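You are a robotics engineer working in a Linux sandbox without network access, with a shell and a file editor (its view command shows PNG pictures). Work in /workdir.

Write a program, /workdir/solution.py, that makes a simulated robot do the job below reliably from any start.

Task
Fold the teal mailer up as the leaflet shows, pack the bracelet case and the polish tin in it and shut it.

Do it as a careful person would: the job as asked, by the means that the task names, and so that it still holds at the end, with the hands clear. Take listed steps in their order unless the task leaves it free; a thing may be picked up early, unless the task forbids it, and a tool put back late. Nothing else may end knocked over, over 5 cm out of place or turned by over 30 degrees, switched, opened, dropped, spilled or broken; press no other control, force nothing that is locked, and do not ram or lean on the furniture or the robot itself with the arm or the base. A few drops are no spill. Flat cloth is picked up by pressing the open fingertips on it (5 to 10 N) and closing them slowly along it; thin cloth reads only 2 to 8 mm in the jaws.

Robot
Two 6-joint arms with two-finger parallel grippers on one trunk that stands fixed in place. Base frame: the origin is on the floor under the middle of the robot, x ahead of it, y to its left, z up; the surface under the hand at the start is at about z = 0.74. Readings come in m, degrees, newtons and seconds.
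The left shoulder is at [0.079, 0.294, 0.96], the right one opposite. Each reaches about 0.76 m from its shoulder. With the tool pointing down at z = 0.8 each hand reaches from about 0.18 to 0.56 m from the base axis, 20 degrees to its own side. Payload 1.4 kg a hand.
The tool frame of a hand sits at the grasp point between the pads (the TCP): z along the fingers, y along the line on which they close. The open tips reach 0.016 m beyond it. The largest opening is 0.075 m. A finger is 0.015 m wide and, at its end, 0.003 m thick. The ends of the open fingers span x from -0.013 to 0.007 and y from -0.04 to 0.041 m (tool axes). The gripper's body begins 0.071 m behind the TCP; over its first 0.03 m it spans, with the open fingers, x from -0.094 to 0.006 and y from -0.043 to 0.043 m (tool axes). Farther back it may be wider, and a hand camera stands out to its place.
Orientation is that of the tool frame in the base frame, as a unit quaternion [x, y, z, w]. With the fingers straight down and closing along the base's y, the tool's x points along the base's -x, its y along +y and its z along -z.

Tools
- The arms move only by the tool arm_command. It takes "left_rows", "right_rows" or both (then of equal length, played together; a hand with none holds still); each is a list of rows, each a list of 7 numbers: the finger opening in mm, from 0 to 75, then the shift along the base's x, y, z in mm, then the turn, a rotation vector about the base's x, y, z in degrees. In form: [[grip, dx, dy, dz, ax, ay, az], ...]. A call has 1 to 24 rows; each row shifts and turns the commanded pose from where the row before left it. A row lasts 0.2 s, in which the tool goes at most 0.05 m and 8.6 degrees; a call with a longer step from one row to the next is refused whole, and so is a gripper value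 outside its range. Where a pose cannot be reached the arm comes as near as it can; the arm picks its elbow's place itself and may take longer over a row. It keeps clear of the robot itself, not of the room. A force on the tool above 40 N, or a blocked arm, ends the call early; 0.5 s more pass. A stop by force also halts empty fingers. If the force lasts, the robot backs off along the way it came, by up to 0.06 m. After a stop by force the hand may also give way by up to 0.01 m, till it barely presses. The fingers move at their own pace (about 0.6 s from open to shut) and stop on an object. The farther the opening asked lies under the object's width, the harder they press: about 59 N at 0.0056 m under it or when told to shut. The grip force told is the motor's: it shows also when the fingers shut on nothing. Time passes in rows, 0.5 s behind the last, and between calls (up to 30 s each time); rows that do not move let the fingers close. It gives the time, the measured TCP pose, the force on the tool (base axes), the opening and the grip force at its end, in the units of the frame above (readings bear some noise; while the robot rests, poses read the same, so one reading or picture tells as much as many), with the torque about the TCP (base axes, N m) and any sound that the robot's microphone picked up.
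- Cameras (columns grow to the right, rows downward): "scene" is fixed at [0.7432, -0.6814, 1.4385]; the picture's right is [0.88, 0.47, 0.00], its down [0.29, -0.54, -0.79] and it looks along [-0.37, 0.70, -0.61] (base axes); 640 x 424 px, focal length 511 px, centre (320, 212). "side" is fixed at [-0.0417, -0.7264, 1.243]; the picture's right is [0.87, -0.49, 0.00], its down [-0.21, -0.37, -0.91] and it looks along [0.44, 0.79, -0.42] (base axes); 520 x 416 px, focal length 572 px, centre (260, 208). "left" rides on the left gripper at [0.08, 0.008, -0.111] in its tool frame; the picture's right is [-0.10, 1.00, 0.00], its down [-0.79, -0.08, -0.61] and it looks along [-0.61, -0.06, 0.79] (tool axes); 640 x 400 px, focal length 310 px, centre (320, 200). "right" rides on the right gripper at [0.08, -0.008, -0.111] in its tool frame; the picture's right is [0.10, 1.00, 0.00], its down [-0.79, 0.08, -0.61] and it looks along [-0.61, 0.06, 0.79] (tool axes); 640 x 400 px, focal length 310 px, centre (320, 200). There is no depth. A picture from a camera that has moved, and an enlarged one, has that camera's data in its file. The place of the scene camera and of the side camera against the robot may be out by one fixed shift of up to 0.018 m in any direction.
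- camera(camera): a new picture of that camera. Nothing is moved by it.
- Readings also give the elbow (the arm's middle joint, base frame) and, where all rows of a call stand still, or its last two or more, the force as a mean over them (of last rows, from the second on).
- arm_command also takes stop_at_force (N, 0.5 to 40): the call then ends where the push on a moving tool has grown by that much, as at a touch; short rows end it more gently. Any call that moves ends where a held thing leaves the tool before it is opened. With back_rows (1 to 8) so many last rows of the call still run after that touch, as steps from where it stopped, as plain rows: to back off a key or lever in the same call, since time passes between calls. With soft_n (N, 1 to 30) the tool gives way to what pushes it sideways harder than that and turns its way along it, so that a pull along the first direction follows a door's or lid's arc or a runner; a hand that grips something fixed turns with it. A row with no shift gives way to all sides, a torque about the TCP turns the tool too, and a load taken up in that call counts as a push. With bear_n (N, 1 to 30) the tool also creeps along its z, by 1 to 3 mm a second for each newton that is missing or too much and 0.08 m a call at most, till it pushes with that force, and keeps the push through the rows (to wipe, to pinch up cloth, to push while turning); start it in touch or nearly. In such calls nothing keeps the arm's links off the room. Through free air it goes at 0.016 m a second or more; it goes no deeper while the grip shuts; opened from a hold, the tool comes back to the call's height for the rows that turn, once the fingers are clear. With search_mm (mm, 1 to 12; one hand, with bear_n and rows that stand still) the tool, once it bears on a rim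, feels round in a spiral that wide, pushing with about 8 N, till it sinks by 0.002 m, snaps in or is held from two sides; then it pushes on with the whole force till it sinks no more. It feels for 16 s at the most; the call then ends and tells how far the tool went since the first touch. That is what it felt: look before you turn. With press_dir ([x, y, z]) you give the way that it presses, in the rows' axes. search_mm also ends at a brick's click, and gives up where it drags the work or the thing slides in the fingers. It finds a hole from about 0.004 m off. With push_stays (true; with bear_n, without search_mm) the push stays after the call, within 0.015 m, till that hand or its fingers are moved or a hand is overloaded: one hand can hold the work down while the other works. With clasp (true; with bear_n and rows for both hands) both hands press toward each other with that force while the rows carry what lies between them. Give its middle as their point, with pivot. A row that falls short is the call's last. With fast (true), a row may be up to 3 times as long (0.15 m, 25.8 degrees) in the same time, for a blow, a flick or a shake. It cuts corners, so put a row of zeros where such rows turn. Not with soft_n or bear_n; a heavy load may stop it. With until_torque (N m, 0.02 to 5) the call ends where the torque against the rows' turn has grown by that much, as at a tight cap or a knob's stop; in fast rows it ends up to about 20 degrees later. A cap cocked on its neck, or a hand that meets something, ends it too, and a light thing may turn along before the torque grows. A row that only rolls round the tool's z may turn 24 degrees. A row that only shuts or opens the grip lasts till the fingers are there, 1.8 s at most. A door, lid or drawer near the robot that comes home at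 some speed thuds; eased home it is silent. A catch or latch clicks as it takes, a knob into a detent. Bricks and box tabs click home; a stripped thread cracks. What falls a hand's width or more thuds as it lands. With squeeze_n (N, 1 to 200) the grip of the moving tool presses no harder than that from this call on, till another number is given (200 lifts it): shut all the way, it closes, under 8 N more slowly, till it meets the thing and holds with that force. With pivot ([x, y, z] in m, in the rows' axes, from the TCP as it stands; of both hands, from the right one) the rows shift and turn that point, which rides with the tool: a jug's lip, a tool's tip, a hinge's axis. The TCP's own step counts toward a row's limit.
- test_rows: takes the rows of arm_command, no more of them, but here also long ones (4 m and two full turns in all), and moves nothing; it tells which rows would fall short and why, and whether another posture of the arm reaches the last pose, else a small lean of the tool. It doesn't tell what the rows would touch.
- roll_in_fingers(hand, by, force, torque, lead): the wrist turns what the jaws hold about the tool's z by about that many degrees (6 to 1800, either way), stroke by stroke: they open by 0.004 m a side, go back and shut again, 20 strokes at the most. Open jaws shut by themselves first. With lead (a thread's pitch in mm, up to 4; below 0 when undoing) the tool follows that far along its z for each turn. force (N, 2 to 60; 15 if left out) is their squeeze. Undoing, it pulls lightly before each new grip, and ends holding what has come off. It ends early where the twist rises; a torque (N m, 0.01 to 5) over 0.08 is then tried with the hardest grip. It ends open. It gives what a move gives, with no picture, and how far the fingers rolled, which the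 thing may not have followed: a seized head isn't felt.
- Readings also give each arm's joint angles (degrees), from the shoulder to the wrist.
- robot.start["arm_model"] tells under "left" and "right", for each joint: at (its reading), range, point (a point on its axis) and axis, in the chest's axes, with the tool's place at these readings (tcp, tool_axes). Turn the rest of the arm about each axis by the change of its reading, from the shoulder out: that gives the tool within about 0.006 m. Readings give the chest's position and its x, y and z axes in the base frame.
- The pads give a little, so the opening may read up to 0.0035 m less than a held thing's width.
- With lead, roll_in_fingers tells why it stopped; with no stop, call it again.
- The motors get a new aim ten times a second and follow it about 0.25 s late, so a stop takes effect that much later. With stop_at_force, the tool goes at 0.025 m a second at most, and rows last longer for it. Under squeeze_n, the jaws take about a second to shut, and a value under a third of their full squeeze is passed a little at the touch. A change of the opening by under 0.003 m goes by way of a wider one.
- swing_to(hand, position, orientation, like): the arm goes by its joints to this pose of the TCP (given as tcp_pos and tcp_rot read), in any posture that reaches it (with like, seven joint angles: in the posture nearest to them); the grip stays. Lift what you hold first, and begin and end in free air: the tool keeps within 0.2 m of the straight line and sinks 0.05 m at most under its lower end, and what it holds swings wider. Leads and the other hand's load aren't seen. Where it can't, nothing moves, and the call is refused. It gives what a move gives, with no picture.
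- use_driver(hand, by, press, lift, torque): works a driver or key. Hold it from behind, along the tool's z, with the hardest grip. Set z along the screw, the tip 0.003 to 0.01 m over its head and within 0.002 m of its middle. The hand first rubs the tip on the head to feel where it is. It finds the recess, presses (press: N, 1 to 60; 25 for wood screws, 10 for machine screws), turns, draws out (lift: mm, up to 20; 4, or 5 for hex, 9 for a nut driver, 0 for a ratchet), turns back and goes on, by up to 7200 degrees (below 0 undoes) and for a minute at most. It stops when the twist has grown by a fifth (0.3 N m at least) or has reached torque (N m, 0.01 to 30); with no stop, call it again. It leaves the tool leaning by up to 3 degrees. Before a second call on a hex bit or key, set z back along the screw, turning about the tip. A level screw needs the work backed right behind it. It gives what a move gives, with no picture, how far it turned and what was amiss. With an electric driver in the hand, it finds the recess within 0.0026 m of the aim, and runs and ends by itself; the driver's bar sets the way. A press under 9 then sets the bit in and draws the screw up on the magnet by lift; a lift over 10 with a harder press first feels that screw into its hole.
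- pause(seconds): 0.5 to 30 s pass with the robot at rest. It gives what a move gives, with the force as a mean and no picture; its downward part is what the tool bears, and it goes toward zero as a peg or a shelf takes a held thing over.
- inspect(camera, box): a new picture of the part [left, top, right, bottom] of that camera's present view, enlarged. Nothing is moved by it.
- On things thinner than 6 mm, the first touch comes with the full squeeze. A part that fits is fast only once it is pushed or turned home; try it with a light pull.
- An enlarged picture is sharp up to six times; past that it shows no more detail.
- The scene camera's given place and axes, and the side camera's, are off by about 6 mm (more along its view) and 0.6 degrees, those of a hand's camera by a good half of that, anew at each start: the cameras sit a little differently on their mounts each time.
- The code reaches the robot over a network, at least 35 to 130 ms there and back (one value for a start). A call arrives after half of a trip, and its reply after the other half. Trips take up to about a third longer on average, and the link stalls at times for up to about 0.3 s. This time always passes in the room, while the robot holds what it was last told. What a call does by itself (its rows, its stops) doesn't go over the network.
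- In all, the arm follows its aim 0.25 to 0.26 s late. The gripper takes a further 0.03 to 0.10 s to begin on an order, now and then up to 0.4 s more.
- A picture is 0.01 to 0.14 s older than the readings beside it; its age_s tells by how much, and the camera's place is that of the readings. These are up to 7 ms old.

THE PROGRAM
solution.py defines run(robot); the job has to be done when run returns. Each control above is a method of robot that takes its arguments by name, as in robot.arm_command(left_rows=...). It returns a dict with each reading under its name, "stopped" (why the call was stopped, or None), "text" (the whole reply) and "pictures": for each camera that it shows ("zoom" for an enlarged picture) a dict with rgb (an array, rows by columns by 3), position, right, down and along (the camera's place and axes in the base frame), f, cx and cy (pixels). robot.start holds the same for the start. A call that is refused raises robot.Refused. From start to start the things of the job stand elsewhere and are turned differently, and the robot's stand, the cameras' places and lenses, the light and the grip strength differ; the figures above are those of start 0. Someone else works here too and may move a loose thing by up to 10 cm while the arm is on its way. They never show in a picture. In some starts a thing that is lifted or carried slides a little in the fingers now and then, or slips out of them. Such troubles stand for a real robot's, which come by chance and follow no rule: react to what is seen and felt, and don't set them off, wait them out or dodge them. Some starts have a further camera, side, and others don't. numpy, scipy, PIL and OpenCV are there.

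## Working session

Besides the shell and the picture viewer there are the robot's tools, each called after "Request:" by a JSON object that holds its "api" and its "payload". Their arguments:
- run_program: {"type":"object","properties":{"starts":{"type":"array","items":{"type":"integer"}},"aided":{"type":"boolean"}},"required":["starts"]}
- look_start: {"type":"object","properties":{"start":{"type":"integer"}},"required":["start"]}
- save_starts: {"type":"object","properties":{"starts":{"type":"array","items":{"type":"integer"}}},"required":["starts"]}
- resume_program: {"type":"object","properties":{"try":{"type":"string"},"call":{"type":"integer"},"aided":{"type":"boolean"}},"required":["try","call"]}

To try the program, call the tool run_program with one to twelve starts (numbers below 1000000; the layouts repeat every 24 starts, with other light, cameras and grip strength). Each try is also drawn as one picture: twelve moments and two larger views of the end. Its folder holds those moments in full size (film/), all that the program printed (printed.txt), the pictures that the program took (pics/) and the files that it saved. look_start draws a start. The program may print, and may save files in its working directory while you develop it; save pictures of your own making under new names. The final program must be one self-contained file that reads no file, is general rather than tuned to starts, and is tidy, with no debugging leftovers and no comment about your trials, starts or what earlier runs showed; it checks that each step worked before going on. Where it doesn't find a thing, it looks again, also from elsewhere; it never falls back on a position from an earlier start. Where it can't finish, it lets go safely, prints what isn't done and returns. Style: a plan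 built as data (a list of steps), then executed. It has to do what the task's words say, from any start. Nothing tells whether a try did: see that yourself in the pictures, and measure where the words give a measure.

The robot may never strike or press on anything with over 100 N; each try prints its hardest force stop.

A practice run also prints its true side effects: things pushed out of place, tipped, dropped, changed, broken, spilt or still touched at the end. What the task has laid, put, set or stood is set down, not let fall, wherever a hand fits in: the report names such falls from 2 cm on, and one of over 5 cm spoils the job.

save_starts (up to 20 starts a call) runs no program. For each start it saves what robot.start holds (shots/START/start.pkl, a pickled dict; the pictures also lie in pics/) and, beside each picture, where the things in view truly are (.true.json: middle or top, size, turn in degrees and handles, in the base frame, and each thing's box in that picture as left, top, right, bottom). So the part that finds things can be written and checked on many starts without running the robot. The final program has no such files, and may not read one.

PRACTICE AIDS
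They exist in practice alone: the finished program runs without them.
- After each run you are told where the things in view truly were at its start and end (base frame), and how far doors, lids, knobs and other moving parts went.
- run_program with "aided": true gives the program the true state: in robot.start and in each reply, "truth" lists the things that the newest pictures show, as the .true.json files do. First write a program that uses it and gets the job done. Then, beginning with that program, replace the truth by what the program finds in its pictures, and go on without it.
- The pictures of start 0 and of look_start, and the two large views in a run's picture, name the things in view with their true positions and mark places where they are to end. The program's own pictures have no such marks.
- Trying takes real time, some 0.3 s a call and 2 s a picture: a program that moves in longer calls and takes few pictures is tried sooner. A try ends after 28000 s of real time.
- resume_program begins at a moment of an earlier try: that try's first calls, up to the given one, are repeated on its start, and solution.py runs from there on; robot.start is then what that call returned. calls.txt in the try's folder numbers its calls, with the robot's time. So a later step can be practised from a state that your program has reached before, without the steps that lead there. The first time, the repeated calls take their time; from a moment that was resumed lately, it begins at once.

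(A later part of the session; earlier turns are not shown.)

```bash
cd /workdir && cat src/a_geom.py src/b_robot.py src/c_card.py
```

```text
"""Fold the teal mailer, pack the bracelet case and the polish tin, and shut it.

Lengths are in mm and angles in degrees. The mailer's own frame lies in the middle of its floor:
N points to the side nearer the robot, V towards the lid and Z up.
"""
import cv2
import numpy as np
from scipy.optimize import least_squares
from scipy.spatial.transform import Rotation

N, V, Z = np.eye(3)
TABLE = 740.0
HALF_CARD = 0.8
TIP = np.array([0.0, 0.0, 16.0])


# ---------------------------------------------------------------- geometry

def sind(a):
    return np.sin(np.radians(a))


def cosd(a):
    return np.cos(np.radians(a))


def unit(v):
    v = np.asarray(v, float)
    return v / (np.linalg.norm(v, axis=-1, keepdims=True) + 1e-12)


def rot(vector):
    return cv2.Rodrigues(np.radians(np.asarray(vector, float)))[0]


def rotvec(R):
    return np.degrees(Rotation.from_matrix(R).as_rotvec())


def frame(R=np.eye(3), p=(0, 0, 0)):
    M = np.eye(4)
    M[:3, :3], M[:3, 3] = R, p
    return M


def inv(M):
    return frame(M[:3, :3].T, -M[:3, :3].T @ M[:3, 3])


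def apply(M, points):
    return np.asarray(points, float) @ M[:3, :3].T + M[:3, 3]


def about(centre, vector, shift=0):
    """The motion that turns by a rotation vector about a point and then shifts."""
    R, centre = rot(vector), np.asarray(centre, float)
    return frame(R, centre - R @ centre + shift)


def steps(first, last, size):
    return np.linspace(first, last, int(abs(last - first) / size) + 2)


def hand(at, bulk, along=-Z, side=None, opening=0):
    """Tool pose with the fingertips at a point, pointing along a direction, the wrist's bulk towards another.

    With a side, it is the pad of the finger on that side that lies at the point.
    """
    z = unit(along)
    x = unit(np.dot(bulk, z) * z - bulk)
    R = np.array([x, np.cross(z, x), z]).T
    pad = 0 if side is None else np.sign(R[:, 1] @ side) * opening / 2
    return frame(R, np.asarray(at, float) - R @ (TIP + [0, pad, 0]))


def lean(towards, angle):
    """Direction of fingers that point down and, by an angle, towards a level direction."""
    return np.asarray(towards) * sind(angle) - Z * cosd(angle)


# ---------------------------------------------------------------- the robot

class Trouble(Exception):
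    """A step could not be done."""


class Bump(Trouble):
    """A move was stopped by force."""


class Arm:
    JOINTS = [0, 1, 3, 4, 5, 6]
    STIFFNESS = np.array([70, 70, 70, 35, 10, 10.0])

    def __init__(self, name, start):
        model = start['arm_model'][name]
        chest = frame(np.array(start['chest axes']).T, np.array(start['chest position']) * 1000)
        self.name = name
        self.zero = np.array(model['at'])[self.JOINTS]
        self.points = apply(chest, np.array(model['point'])[self.JOINTS] * 1000)
        self.axes = unit(np.array(model['axis'])[self.JOINTS] @ chest[:3, :3].T)
        self.read(start)
        self.home, self.command, self.grip = self.pose.copy(), self.pose.copy(), 75.0
        self.lens_shift = np.zeros(3)

    def read(self, reply):
        def get(key):
            return np.array(reply[f'{self.name}_{key}'])
        self.pose = frame(Rotation.from_quat(get('tcp_rot')).as_matrix(), get('tcp_pos') * 1000)
        self.joints = get('joint angles')[self.JOINTS]
        self.force, self.torque = get('wrist_force'), get('wrist_torque')
        self.width, self.squeeze = float(get('width')) * 1000, float(get('grasp_force'))

    def chain(self, joints):
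        """Tool pose, joint axes and points on them at these joint angles."""
        M, axes, points = np.eye(4), [], []
        for axis, point, turn in zip(self.axes, self.points, joints - self.zero):
            axes.append(M[:3, :3] @ axis)
            points.append(apply(M, point))
            M = M @ about(point, axis * turn)
        return M @ self.home, np.array(axes), np.array(points)

    def solve(self, goal, joints):
        """Joint angles for a tool pose, and whether they reach it."""
        for _ in range(30):
            M, axes, points = self.chain(joints)
            error = np.r_[goal[:3, 3] - M[:3, 3], 200 * cv2.Rodrigues(goal[:3, :3] @ M[:3, :3].T)[0].ravel()]
            if np.abs(error).max() < 0.05:
                break
            J = np.c_[np.cross(axes, M[:3, 3] - points), 200 * axes].T
            step = np.degrees(np.linalg.solve(J.T @ J + 25 * np.eye(6), J.T @ error))
            joints = joints + step * min(1, 25 / np.abs(step).max())
        return joints, np.abs(error).max() < 1


class Link:
    """Calls to the robot; keeps the arms' readings and commanded poses."""

    def __init__(self, robot):
        self.robot = robot
        self.arms = {name: Arm(name, robot.start) for name in ('left', 'right')}
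        self.text = ''

    def call(self, control, **arguments):
        reply = getattr(self.robot, control)(**arguments)
        if 'left_tcp_pos' in reply:
            self.text = reply['text']
            for arm in self.arms.values():
                arm.read(reply)
        return reply

    def picture(self, camera, box=None):
        if box is None:
            reply = self.call('camera', camera=camera)
        else:
            reply = self.call('inspect', camera=camera, box=[int(b) for b in box])
        return View(next(iter(reply['pictures'].values())))

    def follow(self, ways, step=35, turn=8, **options):
        """Lead each arm through its list of (commanded pose, opening)."""
        paths = {arm: self.divide(arm, way, step, turn) for arm, way in ways.items()}
        length = max(map(len, paths.values()))
        for first in range(0, length, 24):
            count = min(24, length - first)
            parts = {arm: (path + path[-1:] * length)[first:first + count] for arm, path in paths.items()}
            for _ in range(3):
                if self.play(parts, step, turn, options):
                    break
                parts = {arm: self.remainder(arm, part) for arm, part in parts.items()}

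    @staticmethod
    def distance(A, B, step, turn):
        return max(np.linalg.norm(B[:3, 3] - A[:3, 3]) / step, np.linalg.norm(rotvec(B[:3, :3] @ A[:3, :3].T)) / turn)

    def divide(self, arm, way, step, turn):
        path, last, grip = [], arm.command, arm.grip
        for pose, opening in way:
            count = int(self.distance(last, pose, step, turn)) + 1
            spin, shift = rotvec(pose[:3, :3] @ last[:3, :3].T), pose[:3, 3] - last[:3, 3]
            for s in np.arange(1, count + 1) / count:
                path.append((about(last[:3, 3], s * spin, s * shift) @ last, grip + s * (opening - grip)))
            last, grip = pose, opening
        return path

    def remainder(self, arm, part):
        return part[int(np.argmin([self.distance(arm.command, pose, 1, 0.3) for pose, _ in part])):]

    def play(self, parts, step, turn, options):
        """One call; False if it ended early without a bump."""
        rows = {}
        for arm, part in parts.items():
            if self.distance(arm.command, part[0][0], step, turn) > 1.01:
                self.follow({arm: part[:1]}, step, turn, **options)
        count = max(map(len, parts.values()))
        for arm, part in parts.items():
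            poses = [arm.command] + [pose for pose, _ in part + part[-1:] * count]
            rows[arm.name + '_rows'] = [
                [float(x) for x in (np.clip(grip, 0, 75), *(B[:3, 3] - A[:3, 3]), *rotvec(B[:3, :3] @ A[:3, :3].T))]
                for A, B, (_, grip) in zip(poses, poses[1:], (part + part[-1:] * count)[:count])]
        stopped = self.call('arm_command', **rows, **options)['stopped']
        for arm, part in parts.items():
            arm.command, arm.grip = part[-1]
            if stopped or f'{arm.name} hand out of reach' in self.text and self.distance(arm.command, arm.pose, 12, 5) > 1:
                arm.command = arm.pose.copy()
        if stopped and 'left the tool' not in stopped:
            raise Bump(stopped)
        return not stopped


# ---------------------------------------------------------------- pictures and the mailer's shape

def sample(image, pixels):
    flat = pixels.reshape(-1, 2).astype(np.float32)
    grid = np.r_[flat, np.zeros((-len(flat) % 1000 or 1000, 2), np.float32)].reshape(-1, 1000, 2)
    values = cv2.remap(image, grid[..., 0], grid[..., 1], cv2.INTER_LINEAR, borderValue=0)
    return values.reshape(-1, *image.shape[2:])[:len(flat)].reshape(pixels.shape[:-1] + image.shape[2:])


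class View:
    def __init__(self, picture):
        U, _, W = np.linalg.svd(np.array([picture['right'], picture['down'], picture['along']], float).T)
        self.pose = frame(U @ W, np.array(picture['position']) * 1000)
        self.focal, self.centre = picture['f'], np.array([picture['cx'], picture['cy']]) - 0.5
        self.rgb = cv2.GaussianBlur(picture['rgb'].astype(np.float32), (0, 0), 0.7)
        self.size = np.array(self.rgb.shape[1::-1])
        red, green, blue = self.rgb.transpose(2, 0, 1)
        self.teal = (np.minimum(green, 1.1 * blue) - red) / (green + 25)

    def project(self, points):
        local = apply(inv(self.pose), points)
        return self.centre + self.focal * local[..., :2] / np.maximum(local[..., 2:], 1)

    def depth(self, points):
        return apply(inv(self.pose), points)[..., 2]

    def rays(self, pixels):
        pixels = np.asarray(pixels, float)
        local = np.concatenate([(pixels - self.centre) / self.focal, np.ones(pixels.shape[:-1] + (1,))], -1)
        return local @ self.pose[:3, :3].T

    def on_level(self, pixels, z):
        rays = self.rays(pixels)
        return self.pose[:3, 3] + rays * (z - self.pose[2, 3]) / np.minimum(rays[..., 2:], -1e-6)

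    def hide(self, hulls):
        """Mark the pixels that convex clouds of points may cover."""
        self.hidden = np.zeros(self.teal.shape, np.uint8)
        for points in hulls:
            points = points[self.depth(points) > 15]
            if len(points) > 2:
                cv2.fillConvexPoly(self.hidden, cv2.convexHull(np.int32(self.project(points).clip(-9999, 9999))), 1)
        self.hidden = cv2.dilate(self.hidden, np.ones((7, 7), np.uint8)).astype(np.float32)

    def evidence(self, pixels, normals, outer, offsets):
        """How much it looks like the rim of a teal panel at each offset along each normal (0 to 1)."""
        if not hasattr(self, 'tensor'):
            logs = np.log(self.rgb + 12)
            gx, gy = (cv2.Sobel(logs, cv2.CV_32F, *d, scale=1 / 8) for d in ((1, 0), (0, 1)))
            self.tensor = cv2.GaussianBlur(np.dstack([(gx * gx).mean(2), (gx * gy).mean(2), (gy * gy).mean(2)]), (0, 0), 0.8)
        line, step = pixels[:, None] + offsets[:, None] * normals[:, None], normals[:, None]
        xx, xy, yy = sample(self.tensor, line).transpose(2, 0, 1)
        nx, ny = normals.T[..., None]
        across = np.maximum(xx * nx * nx + 2 * xy * nx * ny + yy * ny * ny, 0)
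        strength = np.sqrt(across) * (across / (xx + yy + 1e-6)) ** 3
        inside = np.clip((sample(self.teal, line - 3.5 * step) - 0.1) / 0.08, 0, 1)
        outside = np.clip((0.18 - sample(self.teal, line + 4 * step)) / 0.08, 0, 1)
        peaks = strength * (strength >= cv2.dilate(strength, np.ones((1, 3), np.uint8)))
        return np.clip((peaks - 0.012) / 0.03, 0, 1) * inside * np.where(outer[:, None], outside, 0.8)

    def rim(self, pixels, normals):
        """Offsets along the normals at which the colour from inside has half given way."""
        offsets = np.arange(-4, 3.1, 0.25)
        colours = np.log(sample(self.rgb, pixels[:, None] + offsets[:, None] * normals[:, None]) + 12)
        change = np.linalg.norm(colours - colours[:, :3].mean(1, keepdims=True), axis=2)
        return offsets[(change > 0.5 * change.max(1, keepdims=True)).argmax(1)] - 0.125


def panels():
    """Name: (parent, point on the hinge, its axis, outline), all in the flat blank."""
    def across(half):
        return half + [(-n, v) for n, v in half[::-1]]
    table = {
        'floor': (None, None, None, across([(86, -64.5), (86, 64.5)])),
        'front wall': ('floor', -64.5 * V, -N, across([(85, -121.7), (85, -64.5)])),
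        'wall top': ('front wall', -121.7 * V, -N, across([(83.5, -126.4), (83.5, -121.7)])),
        'inner wall': ('wall top', -126.4 * V, -N, across([(81.5, -182.6), (83.4, -126.4)])),
        'back wall': ('floor', 64.5 * V, N, across([(85, 64.5), (85, 121.4)])),
        'lid': ('back wall', 121.4 * V, N, across([(82.3, 121.4), (82.3, 243.5)])),
        'flap': ('lid', 243.5 * V, N, across([(79, 243.5), (67.5, 292.5)]))}
    side = np.array([(86, -62.2), (143, -62.2), (143, 62.2), (86, 62.2)])
    ear = np.array([(87.6, 62.2), (141.6, 62.2), (141.6, 103), (131.7, 121.9), (87.6, 121.9)])
    wing = np.array([(82.3, 125.8), (93.5, 128.4), (102, 133.6), (110.7, 141.8), (118.4, 152.4), (126.8, 166.1),
                     (134, 182), (134, 218.4), (82.3, 238.9)])
    for which, s in (('near', 1), ('far', -1)):
        table[which + ' side'] = ('floor', 86 * s * N, -s * V, side * [s, 1])
        table[which + ' front ear'] = (which + ' side', -62.2 * V, -N, ear * [s, -1])
        table[which + ' back ear'] = (which + ' side', 62.2 * V, N, ear * [s, 1])
        table[which + ' wing'] = ('lid', 82.3 * s * N, -s * V, wing * [s, 1])
    return table


PANELS = panels()
CREASES = list(PANELS)[1:]


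class Card:
    """Points along the rims of the panels and of the slots, and which of them a camera can see."""

    def __init__(self):
        self.borders, lines = [], []
        for index, (_, _, _, outline) in enumerate(PANELS.values()):
            outline, border = np.array(outline, float), []
            for a, b in zip(outline, np.roll(outline, -1, 0)):
                normal = unit([b[1] - a[1], a[0] - b[0]])
                normal *= np.sign(normal @ (a - outline.mean(0)))
                border.append([*normal, -normal @ a])
                lines.append((index, a, b, normal, False))
            self.borders.append(np.array(border))
        for s in (1, -1):
            lines.append((0, np.array([33.0 * s, -59.3]), np.array([64.0 * s, -59.3]), np.array([0, -1.0]), True))
        rows = [(*(a + (b - a) * (i + 0.5) / count), 0, *normal, 0, index, line, slot)
                for line, (index, a, b, normal, slot) in enumerate(lines)
                for count in [int(np.linalg.norm(b - a) / 3.5)] if count > 1 for i in range(count)]
        rows = np.array([r for r in rows if not (r[1] < -182 and 30 < abs(r[0]) < 67)])
        self.points, self.normals = rows[:, :3], rows[:, 3:6]
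        self.panel, self.line, self.slot = rows[:, 6].astype(int), rows[:, 7].astype(int), rows[:, 8] > 0
        self.carries = np.array([[self.hangs_on(panel, crease) for panel in PANELS] for crease in CREASES])

    def hangs_on(self, panel, crease):
        return panel is not None and (panel == crease or self.hangs_on(PANELS[panel][0], crease))

    @staticmethod
    def frames(place, angles):
        frames = {'floor': place}
        for name, angle in zip(CREASES, angles):
            parent, point, axis, _ = PANELS[name]
            frames[name] = frames[parent] @ about(point, axis * angle)
        return np.array(list(frames.values()))

    def first_hit(self, frames, eye, rays):
        depths = []
        for M, border in zip(frames, self.borders):
            origin, local = apply(inv(M), eye), rays @ M[:3, :3]
            t = (np.sign(origin[2]) * HALF_CARD - origin[2]) / np.where(abs(local[:, 2]) < 1e-9, 1e-9, local[:, 2])
            spots = origin + t[:, None] * local
            depths.append(np.where((t > 0) & ((spots[:, :2] @ border[:, :2].T + border[:, 2]).max(1) < 0), t, np.inf))
        return np.min(depths, 0), np.argmin(depths, 0)

    def rims(self, view, frames):
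        """The rim points that should show as edges: index, place, pixel, normal there, and if the room lies beyond."""
        M, eye = frames[self.panel], view.pose[:3, 3]
        up = M[:, :3, 2]
        X = np.einsum('nij,nj->ni', M[:, :3, :3], self.points) + M[:, :3, 3]
        X += up * HALF_CARD * np.sign(np.sum(up * (eye - X), 1, keepdims=True))
        out = np.einsum('nij,nj->ni', M[:, :3, :3], self.normals)
        pixels, depth = view.project(X), view.depth(X)
        tangent = view.project(X + np.cross(out, up)) - pixels
        normals = unit(tangent[:, ::-1] * [1, -1])
        normals *= np.sign(np.sum((view.project(X + out) - pixels) * normals, 1, keepdims=True))
        (_, inner), (beyond, other), (farther, _) = (
            self.first_hit(frames, eye, view.rays(pixels + d * normals)) for d in (-4, 2.5, 6))
        bent = abs(np.sum(up * frames[other, :3, 2], 1)) < 0.85
        edge = np.isinf(beyond) | (beyond > depth - 5) & (bent | (beyond > depth + 12))
        edge |= self.slot & (other == 0) & (view.focal > 1.1 * depth)
        shown = (depth > 30) & ((pixels > 6) & (pixels < view.size - 7)).all(1) & (sample(view.hidden, pixels) < 0.5)
        index = np.flatnonzero(shown & edge & (inner == self.panel))
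        return index, X[index], pixels[index], normals[index], (np.isinf(beyond) & np.isinf(farther))[index]


CARD = Card()


def box(xs, ys, zs):
    return np.array([(x, y, z) for x in xs for y in ys for z in zs], float)


def gripper_hulls(width):
    hulls = [box((-94, 14), (-64, 64), (-56, -105))]
    for s in (1, -1):
        def ring(back, thick, z):
            return box((7, back), (s * (width / 2 - 1), s * (width / 2 + thick)), (z,))
        hulls += [np.r_[ring(-7, 4, 17), ring(-30, 8, -10)], np.r_[ring(-30, 8, -10), ring(-94, 26, -56)]]
    return hulls
```

```bash
cd /workdir && cat src/d_track.py
```

```text
# ---------------------------------------------------------------- where everything is

class Tracker:
    """One Kalman estimate of the joints' offsets, the cameras' errors, the mailer's place and its creases."""
    PARTS = {'left': [2.5] * 6, 'right': [2.5] * 6,
             'left slack': [0.25] * 3 + [1.2] * 3, 'right slack': [0.25] * 3 + [1.2] * 3,
             'scene': [0.5] * 3 + [9] * 3, 'side': [0.5] * 3 + [9] * 3,
             'place': [2, 25, 25], 'creases': [0.01] * len(CREASES)}
    DOUBT = 15

    def __init__(self, link):
        self.link = link
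        ends = np.cumsum([len(sigmas) for sigmas in self.PARTS.values()])
        self.at = {name: np.arange(end - len(sigmas), end) for (name, sigmas), end in zip(self.PARTS.items(), ends)}
        self.at.update({name: self.at['creases'][i:i + 1] for i, name in enumerate(CREASES)})
        self.x = np.zeros(ends[-1])
        self.P = np.diag(np.concatenate(list(self.PARTS.values())) ** 2.0)
        self.pivot = {name: np.zeros(3) for name in link.arms}
        self.mirror = np.eye(4)
        self.random = np.random.default_rng(0)

    def __getitem__(self, name):
        values = self.x[self.at[name]]
        return values if len(values) > 1 else float(values[0])

    def sigma(self, name):
        return float(np.sqrt(np.diag(self.P)[self.at[name]].max()))

    def expect(self, name, value, sigma):
        at = self.at[name]
        self.x[at] = value
        self.P[at, :] = self.P[:, at] = 0
        self.P[at, at] = np.square(sigma)

    def loosen(self, name, sigma):
        self.P[self.at[name], self.at[name]] += np.square(sigma)

    def place(self, values=None):
        """The mailer's frame in the base frame; it is left-handed if the lid lies to the robot's left."""
        yaw, x, y = self['place'] if values is None else values
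        return frame(rot(yaw * Z), (x, y, TABLE + HALF_CARD)) @ np.diag([-1, -self.mirror[1, 1], 1, 1])

    def slack(self, arm):
        values = self[arm.name + ' slack']
        return about(self.pivot[arm.name], values[:3], values[3:])

    def tool(self, arm):
        """Where the tool truly is, in the base frame."""
        true, read = arm.chain(arm.joints + self[arm.name])[0], arm.chain(arm.joints)[0]
        return self.slack(arm) @ true @ inv(read) @ arm.pose

    def command(self, arm, goal, force=None, contact=TIP):
        """The pose to command so that the tool truly gets to a goal, bearing a force at a point of its own."""
        goal = inv(self.slack(arm)) @ goal
        joints, _ = arm.solve(goal, arm.joints + self[arm.name])
        true, axes, points = arm.chain(joints)
        if force is not None:
            give = np.cross(axes, apply(true, contact) - points) @ force / 1000 / arm.STIFFNESS
            for i in (5, 4, 3):
                goal = about(points[i], -np.degrees(give[i]) * axes[i]) @ goal
            goal = frame(p=-give[:3] @ np.cross(axes[:3], points[3] - points[:3]) - 0.3 * force) @ goal
        return arm.chain(joints - self[arm.name])[0] @ inv(true) @ goal

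    def aim_view(self, view, camera):
        """Put a picture's camera where it is believed to be; list the state's screws that move it."""
        if camera not in self.link.arms:
            centre, values = view.given[:3, 3], self[camera]
            view.pose = about(centre, values[:3], values[3:]) @ view.given
            return self.free_screws(camera, centre)
        arm = self.link.arms[camera]
        view.pose = self.tool(arm) @ frame(p=arm.lens_shift) @ inv(arm.pose) @ view.given
        _, axes, points = arm.chain(arm.joints + self[camera])
        return list(zip(self.at[camera], axes, points)) + self.free_screws(camera + ' slack', self.pivot[camera])

    def free_screws(self, name, centre):
        return list(zip(self.at[name], [*np.eye(3)] * 2, [centre] * 3 + [None] * 3))

    def robot_hulls(self, camera):
        hulls = []
        for arm in self.link.arms.values():
            parts = gripper_hulls(arm.width)
            if arm.name != camera:
                parts += [box((-135, -5), (-40, 40), (-100, -230)), box((0, 100), (-22, 22), (-90, -140))]
                joints, cube = arm.chain(arm.joints + self[arm.name])[2], box(*[(-38, 38)] * 3)
                hulls += [np.r_[a + cube, b + cube] for a, b in zip(joints[1:4], joints[2:5])]
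            hulls += [apply(self.tool(arm), part) for part in parts]
        return hulls

    def linearise(self, view, camera):
        """The visible rim points, and how far each moves along its normal with each part of the state."""
        screws = self.aim_view(view, camera)
        view.hide(self.robot_hulls(camera))
        place = self.place()
        frames = CARD.frames(place, self['creases'])
        rims = CARD.rims(view, frames)
        doubtful = CARD.carries[[self.sigma(name) > self.DOUBT for name in CREASES]].any(0)
        index, X, pixels, normals, outer = (values[~doubtful[CARD.panel[rims[0]]]] for values in rims)
        slope = np.stack([np.sum((view.project(X + 0.1 * d) - pixels) * normals, 1) * 10 for d in np.eye(3)], 1)

        def column(axis, point):
            return slope @ axis if point is None else np.radians(np.sum(slope * np.cross(axis, X - point), 1))
        J = np.zeros((len(index), len(self.x)))
        for i, axis, point in screws:
            J[:, i] = -column(axis, point)
        for i, axis, point in zip(self.at['place'], (Z, N, V), (place[:3, 3], None, None)):
            J[:, i] = column(axis, point)
        for k, name in enumerate(CREASES):
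            M, (_, point, axis, _) = frames[k + 1], PANELS[name]
            turn = column(M[:3, :3] @ axis * self.mirror[1, 1], apply(M, point))
            J[:, self.at[name][0]] = turn * CARD.carries[k, CARD.panel[index]]
        return index, pixels, normals, outer, J

    def search(self, view, pixels, normals, outer, A, start, spread):
        """Cross-entropy search for the whitened state that lays the rims on the picture's edges."""
        _, sizes, basis = np.linalg.svd(A, full_matrices=False)
        basis = basis[sizes * spread > 0.4 * np.sqrt(min(len(A), 30))]
        if not len(basis):
            return start
        effect, origin = A @ basis.T, basis @ start
        reach = int(np.clip(3.2 * spread * np.linalg.norm(effect, axis=1).max(), 8, 110))
        found = view.evidence(pixels, normals, outer, np.arange(-reach, reach + 1.0)).astype(np.float32)
        levels = np.array([cv2.GaussianBlur(cv2.dilate(found, np.ones((1, 2 * w + 1), np.uint8)), (4 * w + 1, 1), 0.7 * w)
                           for w in (1, 2, 4, 8, 16)])
        levels[..., [0, -1]] = 0
        mean, cov, rows = np.zeros(len(basis)), np.eye(len(basis)) * spread ** 2, np.arange(len(A))
        for _ in range(12):
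            tries = self.random.multivariate_normal(mean, cov, 500)
            offsets = tries @ effect.T
            level = np.clip(np.log2(0.3 * offsets.std(0) + 1e-3), 0, 4).round().astype(int)
            hits = levels[level, rows, np.clip(offsets.round().astype(int) + reach, 0, 2 * reach)]
            best = tries[np.argsort(0.5 * np.sum((origin + tries) ** 2, 1) - 0.35 * hits.sum(1))[:45]]
            mean, cov = best.mean(0), 0.75 * np.atleast_2d(np.cov(best.T)) + 0.25 * cov
        return start + mean @ basis

    def update(self, view, camera):
        """Fit the mailer's rims to a picture. A poor fit is dropped. Returns the share of the rims that were found."""
        view.given = view.pose
        if camera in self.link.arms:
            self.expect(camera + ' slack', 0, self.PARTS[camera + ' slack'])
            self.loosen(camera, 0.08)
            self.pivot[camera] = apply(self.tool(self.link.arms[camera]), TIP)
        values, vectors = np.linalg.eigh(self.P)
        root, prior, state = vectors * np.sqrt(values.clip(0)), self.x.copy(), np.zeros(len(self.x))
        for spread in (1.3, 0.4, 0, 0, 0):
            index, pixels, normals, outer, J = self.linearise(view, camera)
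            if len(index) < 25:
                self.x = prior
                return 0.0
            A = J @ root
            if spread:
                state = self.search(view, pixels, normals, outer, A, state, spread)
            else:
                offsets = np.arange(-5, 5.1)
                found = view.evidence(pixels, normals, outer, offsets) * np.exp(-offsets ** 2 / 30)
                error = offsets[found.argmax(1)]
                error = error + view.rim(pixels + error[:, None] * normals, normals)
                good, line = (found.max(1) > 0.25) & (abs(error) < 3.5), CARD.line[index]
                count = np.bincount(line, good)
                good &= ((count >= 3) & (count > 0.45 * np.bincount(line)))[line]
                blur = 0.25 + 0.3 * np.linalg.norm(J[:, self.at['place'][1:]], axis=1)
                weight = good / (0.5 + count[line] * blur ** 2 / 3) / (1 + (error / 1.5) ** 2)
                information = np.eye(len(state)) + A.T @ (A * weight[:, None])
                state = np.linalg.solve(information, A.T @ (weight * (error + A @ state)))
            self.x = prior + root @ state
        share = float(np.mean(good & (abs(error) < 2)))
        if share < 0.45 or good.sum() < 20:
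            self.x = prior
            return 0.0
        self.P = root @ np.linalg.solve(information, root.T)
        return share

    def scan(self, view, camera, name, angles):
        """How well a fitted picture agrees with each of these angles of a crease."""
        self.aim_view(view, camera)
        scores, creases = [], self['creases'].copy()
        for angle in angles:
            creases[CREASES.index(name)] = angle
            _, _, pixels, normals, outer = CARD.rims(view, CARD.frames(self.place(), creases))
            offsets = np.arange(-5, 5.1)
            found = view.evidence(pixels, normals, outer, offsets) * np.exp(-offsets ** 2 / 60)
            scores.append(np.sum(found.max(1) - 0.4))
        return np.array(scores)

    def find_lens(self, arm):
        """Shift a hand's camera on its mount so that it sees the open fingertips where they are."""
        view = self.link.picture(arm.name, (200, 115, 440, 215))
        view.pose = mount = inv(arm.pose) @ view.pose
        tips, seen = [np.array([5.5, s * (arm.width / 2 + 1.3), 15.6]) for s in (-1, 1)], []
        for tip in tips:
            left, top = np.maximum(np.int32(view.project(tip)) - 70, 0)
            window = view.rgb[top:top + 170, left:left + 140].max(2)
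            dark = np.uint8(window < np.percentile(window, (5, 60)).mean())
            _, labels, stats, _ = cv2.connectedComponentsWithStats(dark)
            finger = labels == 1 + stats[1:, 4].argmax()
            row = np.flatnonzero(finger.any(1))[0]
            seen.append([left + np.nonzero(finger[row:row + 3])[1].mean(), top + row - 0.5])

        def errors(shift):
            view.pose = frame(p=shift) @ mount
            return np.r_[(view.project(tips) - seen).ravel(), shift / 4]
        fit = least_squares(errors, np.zeros(3))
        good = np.abs(fit.fun[:4]).max() < 4 and np.abs(fit.x).max() < 11
        if good:
            arm.lens_shift = fit.x
        return good

    def find_blank(self, view, camera):
        """Look for the flat blank anywhere on the table."""
        view.given = view.pose
        self.aim_view(view, camera)
        view.hide(self.robot_hulls(camera))
        cell, corner = 4.0, np.array([-50.0, -700.0])
        grid = np.dstack([*(corner + cell * np.mgrid[:260, :350].transpose(1, 2, 0)).transpose(2, 0, 1), np.full((260, 350), TABLE)])
        pixels = view.project(grid)
        known = sample(1 - view.hidden, pixels) * (view.depth(grid) > 50)
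        seen = np.float32(known * np.clip((sample(view.teal, pixels) - 0.13) / 0.05, -1, 1))
        best = (-np.inf,)
        for mirror in (1, -1):
            for yaw in range(-48, 49, 3):
                shape = np.zeros((165, 165), np.uint8)
                for _, _, _, outline in PANELS.values():
                    corners = np.array(outline) * [-1, -mirror] @ rot(yaw * Z)[:2, :2].T / cell + 82
                    cv2.fillPoly(shape, [np.int32(corners[:, ::-1] * 8)], 1, shift=3)
                pattern = np.float32(2.0 * shape - cv2.dilate(shape, np.ones((13, 13), np.uint8)))
                _, score, _, (j, i) = cv2.minMaxLoc(cv2.matchTemplate(seen, pattern, cv2.TM_CCORR) / np.abs(pattern).sum())
                best = max(best, (score, mirror, yaw, *(corner + cell * (np.array([i, j]) + 82))))
        return best
```

```bash
cd /workdir && cat src/e_ops.py exp/lib.py exp/a.py
```

```text
# ---------------------------------------------------------------- moves in the mailer's frame

def way(pose, grip, force=None, contact=None):
    """A waypoint: tool pose, opening, and the force that the tool should bear at a point."""
    return pose, grip, force, TIP if contact is None else apply(inv(pose), contact)


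def raised(point, height):
    return way(frame(p=Z * height) @ point[0], point[1])


def outward(name):
    """Level direction from a crease to the free end of its panel, in the flat blank."""
    return np.cross(Z, PANELS[name][2])


class Hands:
    """Moving and looking."""

    def __init__(self, robot):
        self.link = Link(robot)
        self.state = Tracker(self.link)
        self.fixed = {name: View(picture) for name, picture in robot.start['pictures'].items() if name not in self.link.arms}
        self.front = self.back = None

    def move(self, ways, **options):
        place, mirror = self.state.place(), self.state.mirror
        self.link.follow({arm: [(self.state.command(arm, place @ pose @ mirror, None if force is None else place[:3, :3] @ force,
                                                    apply(mirror, contact)), grip) for pose, grip, force, contact in points]
                          for arm, points in ways.items()}, **options)

    def shift(self, arm, by=(0, 0, 0), grip=None, rows=2, **options):
        by = self.state.place()[:3, :3] @ by
        self.link.follow({arm: [(frame(p=by * (i + 1) / rows) @ arm.command, arm.grip if grip is None else grip)
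                                for i in range(rows)]}, **options)

    def wait(self, seconds):
        self.link.call('pause', seconds=seconds)

    def pose(self, arm):
        return inv(self.state.place()) @ self.state.tool(arm) @ self.state.mirror

    def miss(self, arm, point):
        return apply(point[0], TIP) - apply(self.pose(arm), TIP)

    def settle(self, arm, point, times=1, limit=14):
        """Make up for what the soft joints fall short of a waypoint."""
        total = np.zeros(3)
        for _ in range(times):
            miss = self.miss(arm, point)
            if np.linalg.norm(miss) < 1.5:
                break
            wanted = (total + miss) * min(1, limit / np.linalg.norm(total + miss))
            self.shift(arm, wanted - total)
            total = wanted

    def rise(self, arm, height=100, grip=None):
        pose = self.pose(arm)
        self.move({arm: [way(frame(p=Z * max(0, height - apply(pose, TIP)[2])) @ pose, arm.grip if grip is None else grip)]})

    def park(self, *arms):
        self.move({arm: [way(hand((50, 290 if arm is self.back else -290, 170), -N), arm.grip)] for arm in arms})

    def picture(self, camera):
        """A picture of the mailer; a fixed camera's is enlarged."""
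        if camera in self.link.arms:
            return self.link.picture(camera)
        view = self.fixed[camera]
        frames = CARD.frames(self.state.place(), self.state['creases'])[CARD.panel]
        pixels = view.project(np.einsum('nij,nj->ni', frames[:, :3, :3], CARD.points) + frames[:, :3, 3])
        low, high = np.maximum(pixels.min(0) - 25, 0), np.minimum(pixels.max(0) + 25, view.size)
        return self.link.picture(camera, [*low, *high] if (high - low).min() > 40 else None)

    def look(self, arm):
        return self.state.update(self.picture(arm.name), arm.name)

    def survey(self):
        return any(self.state.update(self.picture(camera), camera) for camera in self.fixed)

    def measure(self, arm, name, guess, most=130):
        """Find the angle of a crease that has just been worked on, with as many pictures as it takes."""
        self.state.expect(name, guess, 99)
        angles, scores = np.arange(0, most, 2.5), 0
        for camera in (arm.name, *self.fixed, self.other(arm).name):
            view = self.picture(camera)
            if self.state.update(view, camera):
                scores = scores + self.state.scan(view, camera, name, angles)
                best = angles[scores.argmax()]
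                self.peek_scan(name, best, scores.max() - scores[abs(angles - best) > 8].max())
                if scores.max() - scores[abs(angles - best) > 8].max() > 6:
                    break
        self.state.expect(name, angles[np.argmax(scores)] if np.any(scores) else guess, 3)
        return self.state[name]

    def other(self, arm):
        return self.front if arm is self.back else self.back

    def disturb(self, shift=4):
        self.state.loosen('place', [shift / 3, shift, shift])

    def approach(self, arm, point, height, **options):
        """Go to above a waypoint and look from there."""
        self.move({arm: [raised(point, height)]}, **options)
        self.look(arm)


class Folder(Hands):
    """The ways to bend the card."""

    def pin(self, arm, at, away, bulk=-N, tilt=25, force=14, height=80):
        """Press on the card with shut fingers, the hand leaning away."""
        point = way(hand((*at, 0), bulk, lean(-away, tilt)), 0)
        self.move({arm: [raised(point, height), raised(point, 8)]}, squeeze_n=200)
        self.settle(arm, raised(point, 8))
        self.move({arm: [point, way(point[0], 0, Z * force)]}, step=12)

    def drag(self, x, y, spots=(180, -105)):
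        """Slide the blank under two fingertips till it lies square to the table with its middle here."""
        arms = {arm: hand((0, v, -16), -N, lean(-np.sign(v) * V, 20)) for arm, v in zip((self.back, self.front), spots)}
        self.move({arm: [raised(way(pose, 0), h) for h in (105, 24)] for arm, pose in arms.items()})
        self.move({arm: [way(pose, 0)] for arm, pose in arms.items()}, step=12)
        start, goal = self.state['place'], np.array([0, x, y])
        count = int(np.linalg.norm((goal - start) * [2.5, 1, 1]) / 12) + 1
        moves = [inv(self.state.place()) @ self.state.place(start + (goal - start) * (i + 1) / count) for i in range(count)]
        self.move({arm: [way(M @ pose, 0) for M in moves] for arm, pose in arms.items()})
        self.state.expect('place', goal, [2.5, 7, 7])
        for _ in range(2):
            turn = self.state.place()[:3, :3]
            self.link.follow({arm: [(frame(p=turn @ (self.miss(arm, way(pose, 0)) * [1, 1, 0])) @ arm.command, 0)]
                              for arm, pose in arms.items()}, step=6)
        self.move({arm: [raised(way(pose, 0), 21)] for arm, pose in arms.items()}, step=12)
        self.move({arm: [raised(way(pose, 0), 116)] for arm, pose in arms.items()})
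        self.survey()

    def pinch(self, arm, name, hinge, length, bulk, roll=26, tilt=-9):
        """Hold the card down with one finger, squeeze the panel's rim with the other and roll the hand to lift it."""
        out, angle = outward(name), self.state[name]
        span = length * cosd(angle) + 4
        opening = min(75, span + 13)
        spot = np.array(hinge, float) + out * (span - opening)

        def at(height, turn, width, grip, force=None):
            return way(hand(spot + Z * height, bulk, lean(out, turn), -out, width), grip, force, spot + Z * height)
        self.approach(arm, at(0, tilt, opening, opening), 45, squeeze_n=200)
        self.move({arm: [at(9, tilt, opening, opening)]})
        spot = spot + self.miss(arm, at(9, tilt, opening, opening)) * [1, 1, 0]
        self.move({arm: [at(0, tilt, opening, opening), at(0, tilt, opening, opening, Z * 15)]}, step=15)
        self.shift(arm, grip=length - 1, rows=3, squeeze_n=11)
        turns = np.r_[tilt + 1:2:1.5, 2:roll + 1:2.5]
        self.move({arm: [at(0, t, arm.width, length - 1, Z * 15 + out * 4 * min(1, (t - tilt) / 6)) for t in turns]})
        if arm.width > length + 1:
            self.wait(3)
        self.move({arm: [at(0, roll, 75, 75), at(45, roll, 75, 75)]}, squeeze_n=200, step=15)
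        self.disturb()
        self.measure(arm, name, angle + 9, 60)

    def crease(self, arm, name, hinge, length, bulk, peak, pitch=0, press=0):
        """Lead a lifted panel over with the pad of one open finger, far enough for it to spring back upright."""
        out, hinge, radius = outward(name), np.array(hinge, float), length - 14

        def at(angle, bite=8):
            if angle <= 90:
                spot = out * (length * cosd(angle) + HALF_CARD - bite * np.clip((80 - angle) / 30, 0, 1))
                spot = spot + Z * max(5, length * sind(angle) - 14)
            else:
                spot = out * (radius * cosd(angle) + HALF_CARD) + Z * (radius * sind(angle) + HALF_CARD)
            return way(hand(hinge + spot, bulk, lean(bulk, pitch), out, 75), 75)
        angle = self.state[name]
        self.approach(arm, at(angle, -7), 45)
        angle = self.state[name]
        self.move({arm: [at(angle, -7)] + [at(a) for a in steps(angle, peak, 9)]})
        self.settle(arm, at(peak), 2)
        if press:
            self.move({arm: [way(*at(peak)[:2], Z * press)]}, step=10)
        self.wait(6)
        self.peek('peak', arm)
        self.move({arm: [at(a, 0) for a in np.linspace(peak, 0.577 * peak - 14, 8)]})
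        self.rise(arm)
        self.disturb()
        self.measure(arm, name, 0.55 * peak - 4)

    def grasp_wall(self, arm, name, v, bulk, pitch=0):
        """Shut the fingers on a side wall; returns the tool's pose there."""
        out = outward(name)

        def at(grip, up=0):
            wall = out * cosd(self.state[name]) + Z * sind(self.state[name])
            return raised(way(hand(86 * out + v * V + 28 * wall, bulk, bulk * sind(pitch) - wall * cosd(pitch)), grip), up)
        self.approach(arm, at(40), 60, squeeze_n=200)
        self.move({arm: [at(40)]})
        self.settle(arm, at(40))
        self.shift(arm, grip=0, rows=1, squeeze_n=40)
        self.shift(arm, rows=2)
        if not 0.2 < arm.width < 5:
            print('width', arm.width)
        return at(0)[0]

    def hoist(self, arm, wall, pose, bends):
        """Lift the tray by its gripped wall while the first panel named stays on the table; the creases bend by so much."""
        name, angles = next(iter(bends)), self.state['creases']
        change = np.array([bends.get(crease, 0) for crease in CREASES])
        lying, held = (list(PANELS).index(n) for n in (name, wall))

        def wall_frame(part):
            frames = CARD.frames(np.eye(4), angles + part * change)
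            return inv(frames[lying]) @ frames[held]
        start = CARD.frames(np.eye(4), angles)[lying]
        points = [way(start @ wall_frame(part) @ inv(start @ wall_frame(0)) @ pose, 0) for part in np.linspace(0, 1, 11)]
        self.move({arm: points})
        self.settle(arm, points[-1])
        self.wait(4)
        self.peek('hoisted', arm, half=300)
        self.move({arm: points[::-1]})
        self.disturb(5)
        self.state.loosen(wall, 3)
        self.state.expect(name, 0.6 * bends[name] - 6, 99)

    def let_go(self, arm):
        self.shift(arm, grip=40, rows=3, squeeze_n=200)
        self.rise(arm, 90)
        self.disturb(6)
        for name in ('near side', 'far side'):
            self.state.loosen(name, 4)
        self.look(arm)

    def ear(self, arm, name, peak=152):
        """Push an ear round with a fingertip near the table, the hand leaning outward."""
        out, along = outward(PANELS[name][0]), outward(name)

        def at(angle, height=6, clear=0, opening=32):
            roll, opening = np.interp(angle, [60, 110, 150], [7, 0, -8]), np.interp(angle, [110, 135], [opening, 0])
            yaw = np.interp(angle, [0, 60], [30 if out[0] > 0 else 10, 35])
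            (ear, face), (line, normal) = ((along * cosd(a) - out * sind(a), out * cosd(a) + along * sind(a)) for a in (angle, yaw))
            spot = 86 * out + 62.2 * along + Z * height + ear * np.interp(angle, [30, 110], [55, 45])
            spot = spot + face * (1 + clear + np.interp(angle - yaw, [0, 60, 120], [0, 8, 7]))
            return way(hand(spot, -line, lean(-line, 32) - normal * sind(roll), normal, opening), opening)
        self.approach(arm, at(0, 6, 26, 55), 75)
        self.move({arm: [at(0, 6, 24, 55)]})
        self.settle(arm, at(0, 6, 24, 55))
        self.move({arm: [at(a) for a in np.linspace(0, peak, 16)]})
        self.settle(arm, at(peak))
        self.wait(6)
        self.peek('peak', arm)
        rest = 0.577 * peak - 10
        self.move({arm: [at(a) for a in np.linspace(peak, rest, 8)] + [at(rest, 80)]})
        self.disturb()
        self.state.loosen(PANELS[name][0], 5)
        self.measure(arm, name, 82)

    def calibrate(self):
        best = self.state.find_blank(self.fixed['scene'], 'scene')
        self.state.mirror[1, 1] = best[1]
        self.state.expect('place', best[2:], [2, 20, 20])
        self.back, self.front = (self.link.arms[name] for name in ('right', 'left')[::best[1]])
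        self.survey()
        for arm in (self.front, self.back):
            self.state.find_lens(arm)
            self.look(arm)
        for n, v, height, yaw, pitch in ((60, 170, 190, 0, 0), (40, 150, 130, 55, 20), (20, 170, 110, 80, -5)):
            self.move({arm: [way(hand((n, s * v + 40, height), bulk, lean(bulk, pitch)), 0)]
                       for arm, s in ((self.back, 1), (self.front, -1))
                       for bulk in [self.level(-N * cosd(yaw) - s * V * sind(yaw))]})
            for arm in (self.front, self.back):
                self.look(arm)

    def level(self, direction):
        """A direction in the frame that the mailer would have if it lay square to the table."""
        return self.state.place()[:3, :3].T @ self.state.place([0, 0, 0])[:3, :3] @ direction


def sides(j):
    a,h=j.front,j.back; over=j.xc-143<j.edge-5
    j.park(h)
    for _ in range(6):
        if j.state['near side']>11: break
        j.pinch(a,'near side',(86,-42,0),57,V,*((26,-9) if over else (30,-2)))
    j.pin(h,(-10,95),V); j.crease(a,'near side',(86,-42,0),57,V,162,10); j.rise(h); save(j)
    j.pin(h,(-100,55),V,-V,height=100)
    p=j.grasp_wall(a,'near side',-35,V,28); j.hoist(a,'near side',p,{'far side':40,'near side':-13}); j.rise(h,60)
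    j.pin(h,(-96,195),V,-V,height=60); j.hoist(a,'near side',p,{'far wing':40,'near side':-13}); j.rise(h,60)
    j.pin(h,(0,257),V,tilt=10,height=60); j.hoist(a,'near side',p,{'flap':40,'lid':-9,'back wall':-9}); j.rise(h,60)
    j.let_go(a)
    for n,arm in(('far side',a),('far wing',h),('flap',h)): j.measure(arm,n,15,50)
    save(j)
    j.pin(h,(30,95),V); j.crease(a,'far side',(-86,-42,0),57,V,162,20)
    if j.state['near side']<80: j.crease(a,'near side',(86,-42,0),57,V,162,10)
    j.rise(h); save(j)
def ears(j):
    for which,a,h,s in(('front',j.front,j.back,1),('back',j.back,j.front,-1)):
        j.park(a); j.pin(h,(10,s*90),s*V)
        for side in('near','far'): j.ear(a,f'{side} {which} ear')
        j.rise(h,110); j.survey(); save(j)
def first(robot):
    j=begin(robot,Folder); j.edge=e=edge_of(robot); j.xc=np.clip(395,e+82,e+132) if e>=243 else 385
    j.calibrate(); j.drag(j.xc,35*j.state.mirror[1,1]); save(j); return j
def run(robot):
    j=first(robot); sides(j); ears(j)
```

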